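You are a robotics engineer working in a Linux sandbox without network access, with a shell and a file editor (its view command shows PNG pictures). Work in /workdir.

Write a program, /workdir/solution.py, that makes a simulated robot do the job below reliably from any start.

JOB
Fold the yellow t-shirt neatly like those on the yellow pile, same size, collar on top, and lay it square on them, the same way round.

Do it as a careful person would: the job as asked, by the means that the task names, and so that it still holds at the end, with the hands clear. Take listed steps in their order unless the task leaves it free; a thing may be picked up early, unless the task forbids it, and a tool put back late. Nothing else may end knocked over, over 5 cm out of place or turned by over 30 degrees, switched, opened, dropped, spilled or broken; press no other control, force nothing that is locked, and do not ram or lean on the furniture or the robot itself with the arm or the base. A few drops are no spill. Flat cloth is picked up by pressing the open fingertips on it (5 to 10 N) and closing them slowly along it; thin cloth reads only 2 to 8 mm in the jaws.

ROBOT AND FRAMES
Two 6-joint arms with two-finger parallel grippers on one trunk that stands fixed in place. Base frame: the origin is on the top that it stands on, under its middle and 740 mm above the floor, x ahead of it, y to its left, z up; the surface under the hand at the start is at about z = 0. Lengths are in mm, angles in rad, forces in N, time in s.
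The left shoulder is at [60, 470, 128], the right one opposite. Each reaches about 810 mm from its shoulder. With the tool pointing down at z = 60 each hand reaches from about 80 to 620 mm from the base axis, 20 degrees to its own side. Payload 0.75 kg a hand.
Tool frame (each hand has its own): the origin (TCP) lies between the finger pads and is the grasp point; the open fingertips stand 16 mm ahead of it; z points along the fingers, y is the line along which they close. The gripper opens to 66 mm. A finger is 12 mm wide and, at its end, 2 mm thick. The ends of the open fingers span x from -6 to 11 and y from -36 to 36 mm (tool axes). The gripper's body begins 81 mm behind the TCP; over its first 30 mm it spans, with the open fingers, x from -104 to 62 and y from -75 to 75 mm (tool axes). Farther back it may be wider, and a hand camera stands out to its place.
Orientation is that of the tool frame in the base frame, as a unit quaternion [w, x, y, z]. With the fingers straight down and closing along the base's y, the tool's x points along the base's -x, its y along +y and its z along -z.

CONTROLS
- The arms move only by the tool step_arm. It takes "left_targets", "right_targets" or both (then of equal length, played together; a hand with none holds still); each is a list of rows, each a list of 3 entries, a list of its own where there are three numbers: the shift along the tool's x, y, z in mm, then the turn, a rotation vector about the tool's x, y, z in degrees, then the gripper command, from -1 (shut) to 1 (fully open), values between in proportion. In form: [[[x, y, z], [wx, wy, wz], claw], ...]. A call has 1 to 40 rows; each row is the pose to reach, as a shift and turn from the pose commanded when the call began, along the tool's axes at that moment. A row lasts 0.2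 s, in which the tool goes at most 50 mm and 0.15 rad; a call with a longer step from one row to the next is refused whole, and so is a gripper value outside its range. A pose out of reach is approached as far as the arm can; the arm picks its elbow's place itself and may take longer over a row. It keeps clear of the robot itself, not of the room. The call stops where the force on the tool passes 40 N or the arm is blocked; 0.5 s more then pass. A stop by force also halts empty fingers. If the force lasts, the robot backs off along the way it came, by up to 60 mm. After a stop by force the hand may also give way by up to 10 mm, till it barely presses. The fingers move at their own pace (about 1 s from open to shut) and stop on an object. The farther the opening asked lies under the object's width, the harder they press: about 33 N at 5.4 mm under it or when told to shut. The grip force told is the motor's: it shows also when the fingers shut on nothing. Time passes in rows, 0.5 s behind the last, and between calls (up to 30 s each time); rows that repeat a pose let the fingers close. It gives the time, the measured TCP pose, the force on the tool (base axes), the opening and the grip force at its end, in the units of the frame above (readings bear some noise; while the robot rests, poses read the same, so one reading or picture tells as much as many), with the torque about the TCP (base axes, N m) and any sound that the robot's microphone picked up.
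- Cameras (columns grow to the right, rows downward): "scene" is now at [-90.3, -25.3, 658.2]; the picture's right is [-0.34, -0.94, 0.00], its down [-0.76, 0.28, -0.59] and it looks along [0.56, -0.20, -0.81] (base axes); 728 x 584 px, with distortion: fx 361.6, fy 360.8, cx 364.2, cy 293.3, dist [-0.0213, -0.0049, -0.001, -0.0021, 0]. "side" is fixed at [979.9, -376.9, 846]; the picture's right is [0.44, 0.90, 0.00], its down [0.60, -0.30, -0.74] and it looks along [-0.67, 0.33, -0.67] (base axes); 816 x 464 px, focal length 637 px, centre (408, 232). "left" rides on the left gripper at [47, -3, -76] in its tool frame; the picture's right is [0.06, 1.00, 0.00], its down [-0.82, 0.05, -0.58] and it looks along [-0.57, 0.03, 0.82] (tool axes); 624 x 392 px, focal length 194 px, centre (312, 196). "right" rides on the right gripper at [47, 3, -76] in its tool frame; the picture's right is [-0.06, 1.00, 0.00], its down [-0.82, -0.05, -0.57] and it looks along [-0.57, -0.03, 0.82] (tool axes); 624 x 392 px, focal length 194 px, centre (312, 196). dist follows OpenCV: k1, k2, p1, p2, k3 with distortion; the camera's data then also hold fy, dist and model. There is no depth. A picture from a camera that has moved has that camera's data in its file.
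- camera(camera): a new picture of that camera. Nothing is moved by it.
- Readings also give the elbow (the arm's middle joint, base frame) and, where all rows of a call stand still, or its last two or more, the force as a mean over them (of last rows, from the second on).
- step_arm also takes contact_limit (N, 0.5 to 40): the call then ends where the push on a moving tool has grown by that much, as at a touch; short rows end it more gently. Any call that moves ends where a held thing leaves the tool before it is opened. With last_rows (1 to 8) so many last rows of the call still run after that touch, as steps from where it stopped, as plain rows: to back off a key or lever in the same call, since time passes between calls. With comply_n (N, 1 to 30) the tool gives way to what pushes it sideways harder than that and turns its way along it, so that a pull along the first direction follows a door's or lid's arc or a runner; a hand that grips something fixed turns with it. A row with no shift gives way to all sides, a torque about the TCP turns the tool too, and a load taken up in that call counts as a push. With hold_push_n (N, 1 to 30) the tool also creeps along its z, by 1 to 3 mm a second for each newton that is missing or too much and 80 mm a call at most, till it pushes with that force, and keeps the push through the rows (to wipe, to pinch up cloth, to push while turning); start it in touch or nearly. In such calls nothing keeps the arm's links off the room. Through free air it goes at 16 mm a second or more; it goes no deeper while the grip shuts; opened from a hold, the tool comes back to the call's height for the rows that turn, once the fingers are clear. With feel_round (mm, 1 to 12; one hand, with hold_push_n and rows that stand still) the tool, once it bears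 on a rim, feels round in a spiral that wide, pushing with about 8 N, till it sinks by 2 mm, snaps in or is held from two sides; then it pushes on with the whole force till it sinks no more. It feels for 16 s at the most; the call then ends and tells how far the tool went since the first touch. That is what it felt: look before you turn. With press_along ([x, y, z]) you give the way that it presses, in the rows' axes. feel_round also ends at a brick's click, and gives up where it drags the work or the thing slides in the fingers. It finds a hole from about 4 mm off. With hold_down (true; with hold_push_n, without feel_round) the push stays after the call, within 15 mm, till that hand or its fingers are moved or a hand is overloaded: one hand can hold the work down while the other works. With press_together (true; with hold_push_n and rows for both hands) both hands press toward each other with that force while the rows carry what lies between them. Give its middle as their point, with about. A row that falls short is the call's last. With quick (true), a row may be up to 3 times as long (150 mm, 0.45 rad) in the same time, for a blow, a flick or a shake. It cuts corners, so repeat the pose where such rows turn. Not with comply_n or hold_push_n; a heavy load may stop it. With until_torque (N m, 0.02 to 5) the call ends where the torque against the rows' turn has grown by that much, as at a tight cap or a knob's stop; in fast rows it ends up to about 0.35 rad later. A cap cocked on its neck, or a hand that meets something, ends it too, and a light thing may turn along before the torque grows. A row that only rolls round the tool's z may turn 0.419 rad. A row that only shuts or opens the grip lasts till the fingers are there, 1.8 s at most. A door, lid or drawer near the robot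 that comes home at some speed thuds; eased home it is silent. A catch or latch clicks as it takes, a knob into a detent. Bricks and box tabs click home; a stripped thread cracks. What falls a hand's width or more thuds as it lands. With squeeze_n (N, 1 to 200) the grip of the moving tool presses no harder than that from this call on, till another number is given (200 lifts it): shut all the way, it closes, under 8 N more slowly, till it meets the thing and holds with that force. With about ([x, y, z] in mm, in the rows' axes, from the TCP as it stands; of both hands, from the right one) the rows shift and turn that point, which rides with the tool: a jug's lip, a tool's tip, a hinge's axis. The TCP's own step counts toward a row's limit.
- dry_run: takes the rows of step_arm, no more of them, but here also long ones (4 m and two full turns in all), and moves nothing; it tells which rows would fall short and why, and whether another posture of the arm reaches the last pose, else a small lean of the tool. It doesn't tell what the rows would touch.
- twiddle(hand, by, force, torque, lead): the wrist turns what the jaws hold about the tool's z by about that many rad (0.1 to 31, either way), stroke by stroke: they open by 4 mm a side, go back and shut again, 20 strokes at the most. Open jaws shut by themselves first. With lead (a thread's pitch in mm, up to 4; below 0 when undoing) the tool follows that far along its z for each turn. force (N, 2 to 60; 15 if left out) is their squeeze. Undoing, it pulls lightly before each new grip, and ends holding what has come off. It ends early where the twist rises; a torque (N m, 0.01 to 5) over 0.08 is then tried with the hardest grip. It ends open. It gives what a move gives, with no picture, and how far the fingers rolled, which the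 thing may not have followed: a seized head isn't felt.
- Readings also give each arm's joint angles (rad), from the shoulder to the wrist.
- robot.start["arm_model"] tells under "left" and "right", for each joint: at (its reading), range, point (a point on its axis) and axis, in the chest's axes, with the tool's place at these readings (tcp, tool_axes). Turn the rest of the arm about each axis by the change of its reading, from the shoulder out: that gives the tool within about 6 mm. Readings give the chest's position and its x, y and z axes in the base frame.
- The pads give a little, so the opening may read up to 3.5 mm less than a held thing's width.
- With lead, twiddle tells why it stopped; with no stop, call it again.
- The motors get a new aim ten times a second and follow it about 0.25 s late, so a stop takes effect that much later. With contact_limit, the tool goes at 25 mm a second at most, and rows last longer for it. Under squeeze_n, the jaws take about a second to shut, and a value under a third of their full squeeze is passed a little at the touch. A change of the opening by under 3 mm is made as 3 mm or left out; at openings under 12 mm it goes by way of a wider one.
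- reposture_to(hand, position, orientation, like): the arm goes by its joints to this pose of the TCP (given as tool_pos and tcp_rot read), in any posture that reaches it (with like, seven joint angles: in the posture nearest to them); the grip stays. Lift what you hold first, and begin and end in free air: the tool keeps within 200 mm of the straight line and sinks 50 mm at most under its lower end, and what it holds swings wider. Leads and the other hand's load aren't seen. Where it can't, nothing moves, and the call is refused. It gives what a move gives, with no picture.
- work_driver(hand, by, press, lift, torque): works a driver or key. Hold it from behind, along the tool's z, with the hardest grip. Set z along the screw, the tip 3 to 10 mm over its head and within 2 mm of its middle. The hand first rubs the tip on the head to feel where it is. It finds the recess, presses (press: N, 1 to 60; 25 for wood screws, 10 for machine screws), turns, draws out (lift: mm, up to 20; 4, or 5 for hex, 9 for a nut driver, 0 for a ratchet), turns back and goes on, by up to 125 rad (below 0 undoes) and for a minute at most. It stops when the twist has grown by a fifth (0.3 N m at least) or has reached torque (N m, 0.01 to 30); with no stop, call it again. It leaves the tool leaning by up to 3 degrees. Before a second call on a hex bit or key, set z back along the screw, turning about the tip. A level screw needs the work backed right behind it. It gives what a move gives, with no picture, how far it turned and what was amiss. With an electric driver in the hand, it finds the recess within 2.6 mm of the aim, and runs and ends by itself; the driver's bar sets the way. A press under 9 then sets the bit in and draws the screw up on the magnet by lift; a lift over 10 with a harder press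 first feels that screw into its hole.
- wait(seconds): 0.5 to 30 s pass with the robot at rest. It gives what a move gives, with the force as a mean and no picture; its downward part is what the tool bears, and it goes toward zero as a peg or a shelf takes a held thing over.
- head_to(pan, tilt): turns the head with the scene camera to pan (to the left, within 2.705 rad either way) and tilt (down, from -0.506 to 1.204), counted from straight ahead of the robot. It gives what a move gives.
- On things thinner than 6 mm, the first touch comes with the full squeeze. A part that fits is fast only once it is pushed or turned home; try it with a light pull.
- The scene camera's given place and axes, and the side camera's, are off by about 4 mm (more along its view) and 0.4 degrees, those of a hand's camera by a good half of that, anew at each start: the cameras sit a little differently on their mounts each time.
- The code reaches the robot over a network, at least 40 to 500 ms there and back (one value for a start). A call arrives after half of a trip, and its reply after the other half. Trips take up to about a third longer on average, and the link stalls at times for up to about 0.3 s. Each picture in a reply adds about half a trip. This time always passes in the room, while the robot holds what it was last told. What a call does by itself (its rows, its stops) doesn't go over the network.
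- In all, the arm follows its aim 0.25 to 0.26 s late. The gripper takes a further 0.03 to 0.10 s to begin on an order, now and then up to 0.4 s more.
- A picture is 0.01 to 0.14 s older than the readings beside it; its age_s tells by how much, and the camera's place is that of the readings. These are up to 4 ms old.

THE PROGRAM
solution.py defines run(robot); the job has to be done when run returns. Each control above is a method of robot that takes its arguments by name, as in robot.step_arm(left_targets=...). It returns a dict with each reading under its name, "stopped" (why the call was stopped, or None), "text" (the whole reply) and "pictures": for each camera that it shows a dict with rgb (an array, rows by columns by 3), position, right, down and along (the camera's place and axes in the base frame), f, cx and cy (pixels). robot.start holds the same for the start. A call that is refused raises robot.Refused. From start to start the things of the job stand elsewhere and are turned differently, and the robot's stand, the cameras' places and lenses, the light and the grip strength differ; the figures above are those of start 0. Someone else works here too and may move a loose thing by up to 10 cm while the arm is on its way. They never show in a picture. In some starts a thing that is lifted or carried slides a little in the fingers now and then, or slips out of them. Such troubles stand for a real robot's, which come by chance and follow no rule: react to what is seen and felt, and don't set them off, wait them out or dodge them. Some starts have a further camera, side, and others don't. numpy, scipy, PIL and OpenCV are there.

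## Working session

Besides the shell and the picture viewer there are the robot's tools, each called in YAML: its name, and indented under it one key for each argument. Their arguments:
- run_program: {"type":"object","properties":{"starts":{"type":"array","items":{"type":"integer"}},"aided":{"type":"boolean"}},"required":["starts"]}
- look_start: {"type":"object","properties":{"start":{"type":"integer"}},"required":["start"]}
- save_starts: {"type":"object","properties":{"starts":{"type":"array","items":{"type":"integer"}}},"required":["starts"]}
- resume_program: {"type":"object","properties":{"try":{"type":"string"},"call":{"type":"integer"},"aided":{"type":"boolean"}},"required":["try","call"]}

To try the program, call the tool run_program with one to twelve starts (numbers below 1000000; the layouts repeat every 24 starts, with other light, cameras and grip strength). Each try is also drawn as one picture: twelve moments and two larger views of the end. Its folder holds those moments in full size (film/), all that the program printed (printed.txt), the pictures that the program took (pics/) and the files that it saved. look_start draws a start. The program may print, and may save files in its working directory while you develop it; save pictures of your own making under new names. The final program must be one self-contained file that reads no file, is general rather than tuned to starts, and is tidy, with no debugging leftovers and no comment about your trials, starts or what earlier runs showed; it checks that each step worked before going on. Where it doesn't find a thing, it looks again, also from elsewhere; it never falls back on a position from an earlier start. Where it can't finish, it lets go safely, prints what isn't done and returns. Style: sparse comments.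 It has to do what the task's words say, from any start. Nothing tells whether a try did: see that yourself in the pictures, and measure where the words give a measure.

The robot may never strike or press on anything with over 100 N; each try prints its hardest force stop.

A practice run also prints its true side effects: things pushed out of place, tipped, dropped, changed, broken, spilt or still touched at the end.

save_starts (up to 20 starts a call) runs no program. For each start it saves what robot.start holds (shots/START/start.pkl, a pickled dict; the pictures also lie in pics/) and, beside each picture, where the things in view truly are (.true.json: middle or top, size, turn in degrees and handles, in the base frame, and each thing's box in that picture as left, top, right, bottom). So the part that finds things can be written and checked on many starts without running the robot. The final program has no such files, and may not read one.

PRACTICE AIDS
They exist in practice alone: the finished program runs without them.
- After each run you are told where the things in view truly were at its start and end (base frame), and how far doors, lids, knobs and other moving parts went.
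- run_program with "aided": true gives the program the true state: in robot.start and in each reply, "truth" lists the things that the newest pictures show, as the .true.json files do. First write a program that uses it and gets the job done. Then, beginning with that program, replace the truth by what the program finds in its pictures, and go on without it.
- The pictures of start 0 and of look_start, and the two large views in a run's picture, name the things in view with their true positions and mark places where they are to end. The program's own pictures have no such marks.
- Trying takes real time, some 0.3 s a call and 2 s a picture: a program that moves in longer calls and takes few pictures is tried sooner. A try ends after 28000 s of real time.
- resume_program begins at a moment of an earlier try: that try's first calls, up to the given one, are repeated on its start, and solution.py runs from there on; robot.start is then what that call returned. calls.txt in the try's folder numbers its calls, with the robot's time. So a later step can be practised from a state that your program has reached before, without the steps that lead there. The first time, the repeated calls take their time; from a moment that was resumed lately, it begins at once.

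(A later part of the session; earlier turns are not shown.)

run_program:
  starts: [62,71,98,105,41,46,84,85,87,88,90,92]
  aided: true

```text
start 62: the program ran to its end; ended at 206 s after 122 calls; force stops 0; side effects: none; picture: runs/062_start62/film.png
truly, at the start (base frame, mm): yellow t-shirt middle [402.0, -113.0, 2.0], its own corners (two of the hem, then the upper outer ends) [[192.0, 80.0, 2.0], [152.0, -250.0, 2.0], [486.0, -377.0, 3.0], [546.0, 124.0, 3.0]], the middle of its top edge [603.0, -137.0, 2.0], 100% lying open; wooden chest middle [324.0, -455.0, 39.0], turned -90.0 degrees; folded yellow t-shirt middle [296.0, 330.0, 31.0], turned -62.0 degrees; folded yellow t-shirt middle [308.0, 325.0, 10.0], turned -64.0 degrees; wooden foot middle [239.0, -510.0, 17.0], turned -90.0 degrees; wooden pelvis middle [325.0, -560.0, 27.0], turned -90.0 degrees; wooden foot middle [239.0, -570.0, 17.0], turned -90.0 degrees
truly, at the end (base frame, mm): yellow t-shirt middle [294.0, 317.0, 54.0], its own corners (two of the hem, then the upper outer ends) [[348.0, 361.0, 43.0], [376.0, 331.0, 46.0], [316.0, 367.0, 53.0], [319.0, 286.0, 42.0]], the middle of its top edge [389.0, 392.0, 43.0], 29% lying open; folded yellow t-shirt middle [296.0, 330.0, 31.0], turned -62.0 degrees; folded yellow t-shirt middle [308.0, 325.0, 10.0], turned -64.0 degrees; wooden chest middle [324.0, -455.0, 39.0], turned -90.0 degrees; wooden foot middle [239.0, -510.0, 17.0], turned -90.0 degrees; wooden pelvis middle [325.0, -560.0, 27.0], turned -90.0 degrees; wooden foot middle [239.0, -570.0, 17.0], turned -90.0 degrees
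The shirt lies folded on the pile.

start 71: the program ran to its end; ended at 214 s after 113 calls; force stops 0; side effects: none; picture: runs/062_start71/film.png
truly, at the start (base frame, mm): yellow t-shirt middle [364.0, 112.0, 2.0], its own corners (two of the hem, then the upper outer ends) [[107.0, 235.0, 2.0], [166.0, -93.0, 2.0], [522.0, -116.0, 3.0], [432.0, 381.0, 3.0]], the middle of its top edge [564.0, 148.0, 2.0], 100% lying open; folded yellow t-shirt middle [296.0, 517.0, 31.0], turned -68.0 degrees; wooden chest middle [324.0, -255.0, 39.0], turned -90.0 degrees; folded yellow t-shirt middle [309.0, 514.0, 10.0], turned -70.0 degrees; wooden foot middle [239.0, -310.0, 17.0], turned -90.0 degrees; wooden pelvis middle [325.0, -360.0, 27.0], turned -90.0 degrees; wooden foot middle [239.0, -370.0, 17.0], turned -90.0 degrees
truly, at the end (base frame, mm): yellow t-shirt middle [278.0, 508.0, 55.0], its own corners (two of the hem, then the upper outer ends) [[323.0, 539.0, 45.0], [355.0, 528.0, 45.0], [272.0, 563.0, 54.0], [313.0, 487.0, 43.0]], the middle of its top edge [392.0, 556.0, 43.0], 29% lying open; wooden chest middle [324.0, -255.0, 39.0], turned -90.0 degrees; wooden pelvis middle [325.0, -360.0, 27.0], turned -90.0 degrees; wooden foot middle [239.0, -310.0, 17.0], turned -90.0 degrees; wooden foot middle [239.0, -370.0, 17.0], turned -90.0 degrees; figure plinth middle [295.0, -490.0, 15.0], turned -90.0 degrees; folded yellow t-shirt middle [296.0, 517.0, 31.0], turned -68.0 degrees; folded yellow t-shirt middle [309.0, 514.0, 10.0], turned -70.0 degrees; wooden thigh middle [354.0, -615.0, 51.0], turned -90.0 degrees; wooden head middle [294.0, -615.0, 32.0], turned -90.0 degrees; leaflet middle [588.0, -530.0, 133.0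], turned -90.0 degrees; wooden upper arm middle [227.0, -620.0, 13.0], turned -90.0 degrees; wooden shin middle [294.0, -668.0, 47.0], turned -90.0 degrees
The shirt lies folded on the pile.

start 98: the program ran to its end; ended at 230 s after 109 calls; force stops 0; side effects: none; picture: runs/062_start98/film.png
truly, at the start (base frame, mm): yellow t-shirt middle [458.0, -56.0, 2.0], its own corners (two of the hem, then the upper outer ends) [[250.0, 139.0, 2.0], [207.0, -191.0, 2.0], [540.0, -321.0, 3.0], [605.0, 178.0, 3.0]], the middle of its top edge [657.0, -81.0, 4.0], 100% lying open; folded yellow t-shirt middle [215.0, 247.0, 31.0], turned -67.0 degrees; folded yellow t-shirt middle [228.0, 243.0, 10.0], turned -69.0 degrees; wooden chest middle [324.0, -455.0, 39.0], turned -90.0 degrees; wooden foot middle [239.0, -510.0, 17.0], turned -90.0 degrees; wooden pelvis middle [325.0, -560.0, 27.0], turned -90.0 degrees; wooden foot middle [239.0, -570.0, 17.0], turned -90.0 degrees
truly, at the end (base frame, mm): yellow t-shirt middle [204.0, 246.0, 58.0], its own corners (two of the hem, then the upper outer ends) [[255.0, 281.0, 43.0], [294.0, 272.0, 43.0], [208.0, 287.0, 63.0], [227.0, 205.0, 43.0]], the middle of its top edge [312.0, 294.0, 45.0], 25% lying open; folded yellow t-shirt middle [215.0, 247.0, 31.0], turned -67.0 degrees; folded yellow t-shirt middle [228.0, 243.0, 10.0], turned -69.0 degrees; wooden chest middle [324.0, -455.0, 39.0], turned -90.0 degrees; wooden foot middle [239.0, -510.0, 17.0], turned -90.0 degrees; wooden pelvis middle [325.0, -560.0, 27.0], turned -90.0 degrees; wooden foot middle [239.0, -570.0, 17.0], turned -90.0 degrees
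The shirt lies folded on the pile.

start 105: the program ran to its end; ended at 259 s after 117 calls; force stops 0; side effects: none; picture: runs/062_start105/film.png
truly, at the start (base frame, mm): yellow t-shirt middle [371.0, 128.0, 2.0], its own corners (two of the hem, then the upper outer ends) [[178.0, 337.0, 2.0], [111.0, 11.0, 2.0], [433.0, -142.0, 3.0], [534.0, 352.0, 3.0]], the middle of its top edge [570.0, 87.0, 2.0], 100% lying open; leaflet middle [538.0, -530.0, 133.0], turned -90.0 degrees; wooden thigh middle [304.0, -615.0, 51.0], turned -90.0 degrees; figure plinth middle [245.0, -490.0, 15.0], turned -90.0 degrees; wooden pelvis middle [275.0, -360.0, 27.0], turned -90.0 degrees; wooden head middle [244.0, -615.0, 32.0], turned -90.0 degrees; folded yellow t-shirt middle [344.0, 579.0, 31.0], turned -88.0 degrees; folded yellow t-shirt middle [355.0, 572.0, 10.0], turned -91.0 degrees; wooden shin middle [244.0, -668.0, 47.0], turned -90.0 degrees; wooden foot middle [189.0, -370.0, 17.0], turned -90.0 degrees; wooden chest middle [274.0, -255.0, 39.0], turned -90.0 degrees; peg board middle [274.0, -695.0, 11.0], turned -90.0 degrees; wooden foot middle [189.0, -310.0, 17.0], turned -90.0 degrees; wooden upper arm middle [177.0, -620.0, 13.0], turned -90.0 degrees
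truly, at the end (base frame, mm): yellow t-shirt middle [338.0, 561.0, 53.0], its own corners (two of the hem, then the upper outer ends) [[401.0, 597.0, 43.0], [416.0, 499.0, 43.0], [374.0, 572.0, 43.0], [365.0, 602.0, 43.0]], the middle of its top edge [453.0, 556.0, 43.0], 30% lying open; wooden chest middle [274.0, -255.0, 39.0], turned -90.0 degrees; wooden pelvis middle [275.0, -360.0, 27.0], turned -90.0 degrees; wooden foot middle [189.0, -310.0, 17.0], turned -90.0 degrees; wooden foot middle [189.0, -370.0, 17.0], turned -90.0 degrees; figure plinth middle [245.0, -490.0, 15.0], turned -90.0 degrees; folded yellow t-shirt middle [344.0, 579.0, 31.0], turned -88.0 degrees; leaflet middle [538.0, -530.0, 133.0], turned -90.0 degrees; folded yellow t-shirt middle [355.0, 572.0, 10.0], turned -91.0 degrees; wooden thigh middle [304.0, -615.0, 51.0], turned -90.0 degrees; wooden head middle [244.0, -615.0, 32.0], turned -90.0 degrees
The shirt lies folded on the pile.

start 41: the program ran to its end; ended at 123 s after 61 calls; force stops 0; side effects: none; picture: runs/062_start41/film.png
truly, at the start (base frame, mm): yellow t-shirt middle [318.0, -21.0, 2.0], its own corners (two of the hem, then the upper outer ends) [[115.0, 179.0, 2.0], [64.0, -150.0, 2.0], [393.0, -288.0, 3.0], [470.0, 211.0, 3.0]], the middle of its top edge [519.0, -52.0, 2.0], 100% lying open; folded yellow t-shirt middle [433.0, 409.0, 31.0], turned -107.0 degrees; folded yellow t-shirt middle [440.0, 399.0, 10.0], turned -110.0 degrees; wooden chest middle [274.0, -405.0, 39.0], turned -90.0 degrees; wooden foot middle [189.0, -460.0, 17.0], turned -90.0 degrees; wooden pelvis middle [275.0, -510.0, 27.0], turned -90.0 degrees
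truly, at the end (base frame, mm): yellow t-shirt middle [254.0, 51.0, 9.0], its own corners (two of the hem, then the upper outer ends) [[223.0, 151.0, 2.0], [416.0, 87.0, 5.0], [466.0, 12.0, 1.0], [250.0, 73.0, 1.0]], the middle of its top edge [260.0, 171.0, 2.0], 44% lying open; wooden chest middle [274.0, -405.0, 39.0], turned -90.0 degrees; folded yellow t-shirt middle [433.0, 409.0, 31.0], turned -107.0 degrees; folded yellow t-shirt middle [440.0, 399.0, 10.0], turned -110.0 degrees; wooden foot middle [189.0, -460.0, 17.0], turned -90.0 degrees; wooden pelvis middle [275.0, -510.0, 27.0], turned -90.0 degrees; wooden foot middle [189.0, -520.0, 17.0], turned -90.0 degrees; figure plinth middle [245.0, -640.0, 15.0], turned -90.0 degrees
Stopped: a move ended early (right hand out of reach, approached as far as the arm can). Not done: folding the left side, folding the right side, laying the shirt on the pile, squaring the shirt with the pile.

start 46: the program ran to its end; ended at 197 s after 106 calls; force stops 0; side effects: none; picture: runs/062_start46/film.png
truly, at the start (base frame, mm): yellow t-shirt middle [362.0, 53.0, 2.0], its own corners (two of the hem, then the upper outer ends) [[119.0, 203.0, 2.0], [143.0, -130.0, 2.0], [495.0, -190.0, 3.0], [458.0, 313.0, 3.0]], the middle of its top edge [564.0, 68.0, 2.0], 100% lying open; leaflet middle [538.0, -580.0, 133.0], turned -90.0 degrees; wooden pelvis middle [275.0, -410.0, 27.0], turned -90.0 degrees; figure plinth middle [245.0, -540.0, 15.0], turned -90.0 degrees; wooden thigh middle [304.0, -665.0, 51.0], turned -90.0 degrees; wooden chest middle [274.0, -305.0, 39.0], turned -90.0 degrees; wooden foot middle [189.0, -420.0, 17.0], turned -90.0 degrees; wooden head middle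 [244.0, -665.0, 32.0], turned -90.0 degrees; wooden foot middle [189.0, -360.0, 17.0], turned -90.0 degrees; folded yellow t-shirt middle [297.0, 515.0, 31.0], turned -107.0 degrees; folded yellow t-shirt middle [303.0, 505.0, 10.0], turned -109.0 degrees; wooden shin middle [244.0, -718.0, 47.0], turned -90.0 degrees; wooden upper arm middle [177.0, -670.0, 13.0], turned -90.0 degrees; peg board middle [274.0, -745.0, 11.0], turned -90.0 degrees
truly, at the end (base frame, mm): yellow t-shirt middle [314.0, 518.0, 56.0], its own corners (two of the hem, then the upper outer ends) [[389.0, 528.0, 43.0], [378.0, 472.0, 44.0], [359.0, 539.0, 60.0], [318.0, 490.0, 43.0]], the middle of its top edge [412.0, 480.0, 26.0], 27% lying open; wooden chest middle [274.0, -305.0, 39.0], turned -90.0 degrees; wooden pelvis middle [275.0, -410.0, 27.0], turned -90.0 degrees; wooden foot middle [189.0, -360.0, 17.0], turned -90.0 degrees; wooden foot middle [189.0, -420.0, 17.0], turned -90.0 degrees; folded yellow t-shirt middle [297.0, 515.0, 31.0], turned -107.0 degrees; folded yellow t-shirt middle [303.0, 505.0, 10.0], turned -109.0 degrees; figure plinth middle [245.0, -540.0, 15.0], turned -90.0 degrees; leaflet middle [538.0, -580.0, 133.0], turned -90.0 degrees
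The shirt lies folded on the pile.

start 84: the program ran to its end; ended at 218 s after 120 calls; force stops 0; side effects: none; picture: runs/062_start84/film.png
truly, at the start (base frame, mm): yellow t-shirt middle [418.0, 85.0, 2.0], its own corners (two of the hem, then the upper outer ends) [[153.0, 189.0, 2.0], [234.0, -134.0, 2.0], [591.0, -132.0, 3.0], [467.0, 357.0, 3.0]], the middle of its top edge [615.0, 134.0, 2.0], 100% lying open; wooden chest middle [324.0, -305.0, 39.0], turned -90.0 degrees; wooden foot middle [239.0, -360.0, 17.0], turned -90.0 degrees; wooden pelvis middle [325.0, -410.0, 27.0], turned -90.0 degrees; folded yellow t-shirt middle [354.0, 477.0, 31.0], turned -72.0 degrees; wooden foot middle [239.0, -420.0, 17.0], turned -90.0 degrees; folded yellow t-shirt middle [367.0, 477.0, 10.0], turned -74.0 degrees
truly, at the end (base frame, mm): yellow t-shirt middle [350.0, 470.0, 52.0], its own corners (two of the hem, then the upper outer ends) [[414.0, 516.0, 43.0], [432.0, 487.0, 50.0], [352.0, 522.0, 51.0], [384.0, 445.0, 43.0]], the middle of its top edge [456.0, 521.0, 43.0], 29% lying open; wooden chest middle [324.0, -305.0, 39.0], turned -90.0 degrees; wooden foot middle [239.0, -360.0, 17.0], turned -90.0 degrees; wooden pelvis middle [325.0, -410.0, 27.0], turned -90.0 degrees; wooden foot middle [239.0, -420.0, 17.0], turned -90.0 degrees; folded yellow t-shirt middle [354.0, 483.0, 31.0], turned -71.0 degrees; folded yellow t-shirt middle [367.0, 481.0, 10.0], turned -74.0 degrees; figure plinth middle [295.0, -540.0, 15.0], turned -90.0 degrees
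The shirt lies folded on the pile.

start 85: the program ran to its end; ended at 179 s after 107 calls; force stops 0; side effects: none; picture: runs/062_start85/film.png
truly, at the start (base frame, mm): yellow t-shirt middle [405.0, -55.0, 2.0], its own corners (two of the hem, then the upper outer ends) [[149.0, 70.0, 2.0], [205.0, -258.0, 2.0], [561.0, -284.0, 3.0], [476.0, 213.0, 3.0]], the middle of its top edge [605.0, -21.0, 2.0], 100% lying open; folded yellow t-shirt middle [255.0, 260.0, 31.0], turned -94.0 degrees; folded yellow t-shirt middle [265.0, 247.0, 10.0], turned -97.0 degrees; wooden chest middle [324.0, -455.0, 39.0], turned -90.0 degrees; wooden foot middle [239.0, -510.0, 17.0], turned -90.0 degrees
truly, at the end (base frame, mm): yellow t-shirt middle [257.0, 267.0, 56.0], its own corners (two of the hem, then the upper outer ends) [[311.0, 304.0, 43.0], [344.0, 234.0, 51.0], [281.0, 300.0, 66.0], [271.0, 234.0, 42.0]], the middle of its top edge [368.0, 260.0, 43.0], 27% lying open; folded yellow t-shirt middle [255.0, 260.0, 31.0], turned -94.0 degrees; folded yellow t-shirt middle [265.0, 247.0, 10.0], turned -97.0 degrees; wooden chest middle [324.0, -455.0, 39.0], turned -90.0 degrees; wooden foot middle [239.0, -510.0, 17.0], turned -90.0 degrees; wooden pelvis middle [325.0, -560.0, 27.0], turned -90.0 degrees; wooden foot middle [239.0, -570.0, 17.0], turned -90.0 degrees
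The shirt lies folded on the pile.

start 87: the program ran to its end; ended at 216 s after 120 calls; force stops 0; side effects: none; picture: runs/062_start87/film.png
truly, at the start (base frame, mm): yellow t-shirt middle [415.0, 121.0, 2.0], its own corners (two of the hem, then the upper outer ends) [[154.0, 237.0, 2.0], [222.0, -89.0, 2.0], [579.0, -102.0, 3.0], [476.0, 392.0, 3.0]], the middle of its top edge [614.0, 163.0, 2.0], 100% lying open; wooden chest middle [324.0, -255.0, 39.0], turned -90.0 degrees; folded yellow t-shirt middle [290.0, 524.0, 31.0], turned -79.0 degrees; folded yellow t-shirt middle [305.0, 528.0, 10.0], turned -80.0 degrees; wooden foot middle [239.0, -310.0, 17.0], turned -90.0 degrees; wooden pelvis middle [325.0, -360.0, 27.0], turned -90.0 degrees; wooden foot middle [239.0, -370.0, 17.0], turned -90.0 degrees
truly, at the end (base frame, mm): yellow t-shirt middle [285.0, 519.0, 53.0], its own corners (two of the hem, then the upper outer ends) [[353.0, 562.0, 45.0], [377.0, 526.0, 45.0], [303.0, 563.0, 54.0], [302.0, 489.0, 43.0]], the middle of its top edge [399.0, 554.0, 43.0], 28% lying open; wooden chest middle [324.0, -255.0, 39.0], turned -90.0 degrees; wooden pelvis middle [325.0, -360.0, 27.0], turned -90.0 degrees; wooden foot middle [239.0, -310.0, 17.0], turned -90.0 degrees; wooden foot middle [239.0, -370.0, 17.0], turned -90.0 degrees; figure plinth middle [295.0, -490.0, 15.0], turned -90.0 degrees; folded yellow t-shirt middle [290.0, 524.0, 31.0], turned -79.0 degrees; folded yellow t-shirt middle [305.0, 528.0, 10.0], turned -80.0 degrees; wooden thigh middle [354.0, -615.0, 51.0], turned -90.0 degrees; wooden head middle [294.0, -615.0, 32.0], turned -90.0 degrees; leaflet middle [588.0, -530.0, 133.0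], turned -90.0 degrees; wooden upper arm middle [227.0, -620.0, 13.0], turned -90.0 degrees
The shirt lies folded on the pile.

start 88: the program ran to its end; ended at 196 s after 116 calls; force stops 0; side effects: none; picture: runs/062_start88/film.png
truly, at the start (base frame, mm): yellow t-shirt middle [372.0, -74.0, 2.0], its own corners (two of the hem, then the upper outer ends) [[109.0, 36.0, 2.0], [185.0, -289.0, 2.0], [541.0, -293.0, 3.0], [426.0, 198.0, 3.0]], the middle of its top edge [569.0, -27.0, 2.0], 100% lying open; folded yellow t-shirt middle [252.0, 261.0, 31.0], turned -57.0 degrees; folded yellow t-shirt middle [263.0, 257.0, 10.0], turned -60.0 degrees; wooden chest middle [324.0, -455.0, 39.0], turned -90.0 degrees; wooden foot middle [239.0, -510.0, 17.0], turned -90.0 degrees
truly, at the end (base frame, mm): yellow t-shirt middle [243.0, 252.0, 54.0], its own corners (two of the hem, then the upper outer ends) [[302.0, 298.0, 43.0], [330.0, 277.0, 50.0], [245.0, 299.0, 53.0], [281.0, 230.0, 43.0]], the middle of its top edge [347.0, 303.0, 43.0], 27% lying open; folded yellow t-shirt middle [252.0, 261.0, 31.0], turned -57.0 degrees; folded yellow t-shirt middle [263.0, 257.0, 10.0], turned -60.0 degrees; wooden chest middle [324.0, -455.0, 39.0], turned -90.0 degrees; wooden foot middle [239.0, -510.0, 17.0], turned -90.0 degrees; wooden pelvis middle [325.0, -560.0, 27.0], turned -90.0 degrees; wooden foot middle [239.0, -570.0, 17.0], turned -90.0 degrees
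The shirt lies folded on the pile.

start 90: the program ran to its end; ended at 204 s after 119 calls; force stops 0; side effects: none; picture: runs/062_start90/film.png
truly, at the start (base frame, mm): yellow t-shirt middle [427.0, -86.0, 2.0], its own corners (two of the hem, then the upper outer ends) [[158.0, 9.0, 2.0], [251.0, -310.0, 2.0], [607.0, -297.0, 3.0], [467.0, 188.0, 3.0]], the middle of its top edge [622.0, -30.0, 2.0], 100% lying open; folded yellow t-shirt middle [286.0, 328.0, 31.0], turned -113.0 degrees; folded yellow t-shirt middle [291.0, 322.0, 10.0], turned -115.0 degrees; wooden chest middle [324.0, -455.0, 39.0], turned -90.0 degrees; wooden foot middle [239.0, -510.0, 17.0], turned -90.0 degrees
truly, at the end (base frame, mm): yellow t-shirt middle [271.0, 329.0, 53.0], its own corners (two of the hem, then the upper outer ends) [[351.0, 313.0, 43.0], [344.0, 279.0, 43.0], [313.0, 354.0, 49.0], [265.0, 284.0, 43.0]], the middle of its top edge [383.0, 291.0, 43.0], 28% lying open; folded yellow t-shirt middle [286.0, 328.0, 31.0], turned -113.0 degrees; folded yellow t-shirt middle [291.0, 322.0, 10.0], turned -115.0 degrees; wooden chest middle [324.0, -455.0, 39.0], turned -90.0 degrees; wooden foot middle [239.0, -510.0, 17.0], turned -90.0 degrees; wooden pelvis middle [325.0, -560.0, 27.0], turned -90.0 degrees; wooden foot middle [239.0, -570.0, 17.0], turned -90.0 degrees
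The shirt lies folded on the pile.

start 92: the program ran to its end; ended at 194 s after 109 calls; force stops 0; side effects: none; picture: runs/062_start92/film.png
truly, at the start (base frame, mm): yellow t-shirt middle [380.0, 74.0, 2.0], its own corners (two of the hem, then the upper outer ends) [[176.0, 273.0, 2.0], [126.0, -56.0, 2.0], [456.0, -192.0, 3.0], [531.0, 307.0, 3.0]], the middle of its top edge [581.0, 44.0, 2.0], 100% lying open; folded yellow t-shirt middle [298.0, 480.0, 31.0], turned -84.0 degrees; folded yellow t-shirt middle [311.0, 477.0, 10.0], turned -87.0 degrees; wooden chest middle [274.0, -305.0, 39.0], turned -90.0 degrees; wooden foot middle [189.0, -360.0, 17.0], turned -90.0 degrees; wooden pelvis middle [275.0, -410.0, 27.0], turned -90.0 degrees
truly, at the end (base frame, mm): yellow t-shirt middle [297.0, 475.0, 55.0], its own corners (two of the hem, then the upper outer ends) [[369.0, 519.0, 43.0], [370.0, 451.0, 50.0], [340.0, 517.0, 55.0], [319.0, 450.0, 43.0]], the middle of its top edge [411.0, 483.0, 44.0], 28% lying open; wooden chest middle [274.0, -305.0, 39.0], turned -90.0 degrees; wooden pelvis middle [275.0, -410.0, 27.0], turned -90.0 degrees; wooden foot middle [189.0, -360.0, 17.0], turned -90.0 degrees; folded yellow t-shirt middle [298.0, 480.0, 31.0], turned -84.0 degrees; wooden foot middle [189.0, -420.0, 17.0], turned -90.0 degrees; folded yellow t-shirt middle [311.0, 477.0, 10.0], turned -87.0 degrees; figure plinth middle [245.0, -540.0, 15.0], turned -90.0 degrees; leaflet middle [538.0, -580.0, 133.0], turned -90.0 degrees; wooden thigh middle [304.0, -665.0, 51.0], turned -90.0 degrees
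The shirt lies folded on the pile.
```

```bash
cd /workdir; ls dev; wc -l dev/m_*.py
```

```text
ab.py
ab2.py
all.sh
both.sh
c1.py
dbg.py
dg.py
e2.py
e3.py
e4.py
e5.py
e6.py
e7.py
ed.py
f1.py
f1s.py
f1v.py
f1w.py
f2.py
f2s.py
f3.py
f4.py
fake.py
fin.sh
full.py
full2.py
fv.py
fz.py
g1.py
g2.py
h1.py
h2.py
h3.py
h4.py
h4base.py
h4x.py
h5.py
h5base.py
h6.py
h6base.py
hg.py
hm.py
hm2.py
i1.py
k.py
k2.py
k3.py
lb.npy
lb.py
ld.py
le.py
lg.sh
lib0.py
m_motion.py
m_task.py
m_task_041.py
m_task_042.py
m_task_043.py
m_task_049.py
m_task_056.py
m_task_057.py
m_task_059.py
m_task_060.py
m_vision.py
m_vision_057.py
m_vision_060.py
mk.sh
nc.py
old_task_034.py
old_task_ctx3.py
old_task_planB.py
old_task_sidesfirst.py
old_tug.py
pb.py
ph.py
reg.py
reg2.py
reg3.py
seq.sh
sh.py
sl.py
sm.sh
solution_057.py
solution_059.py
solution_060.py
st.py
sv.py
t1.py
t2.py
t3.py
tips.py
tv.py
two.sh
vis.py
wd.py
xp.py
zm.py
   196 dev/m_motion.py
   426 dev/m_task.py
   353 dev/m_task_041.py
   363 dev/m_task_042.py
   363 dev/m_task_043.py
   408 dev/m_task_049.py
   412 dev/m_task_056.py
   413 dev/m_task_057.py
   421 dev/m_task_059.py
   424 dev/m_task_060.py
   227 dev/m_vision.py
   215 dev/m_vision_057.py
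   216 dev/m_vision_060.py
  4437 total
```

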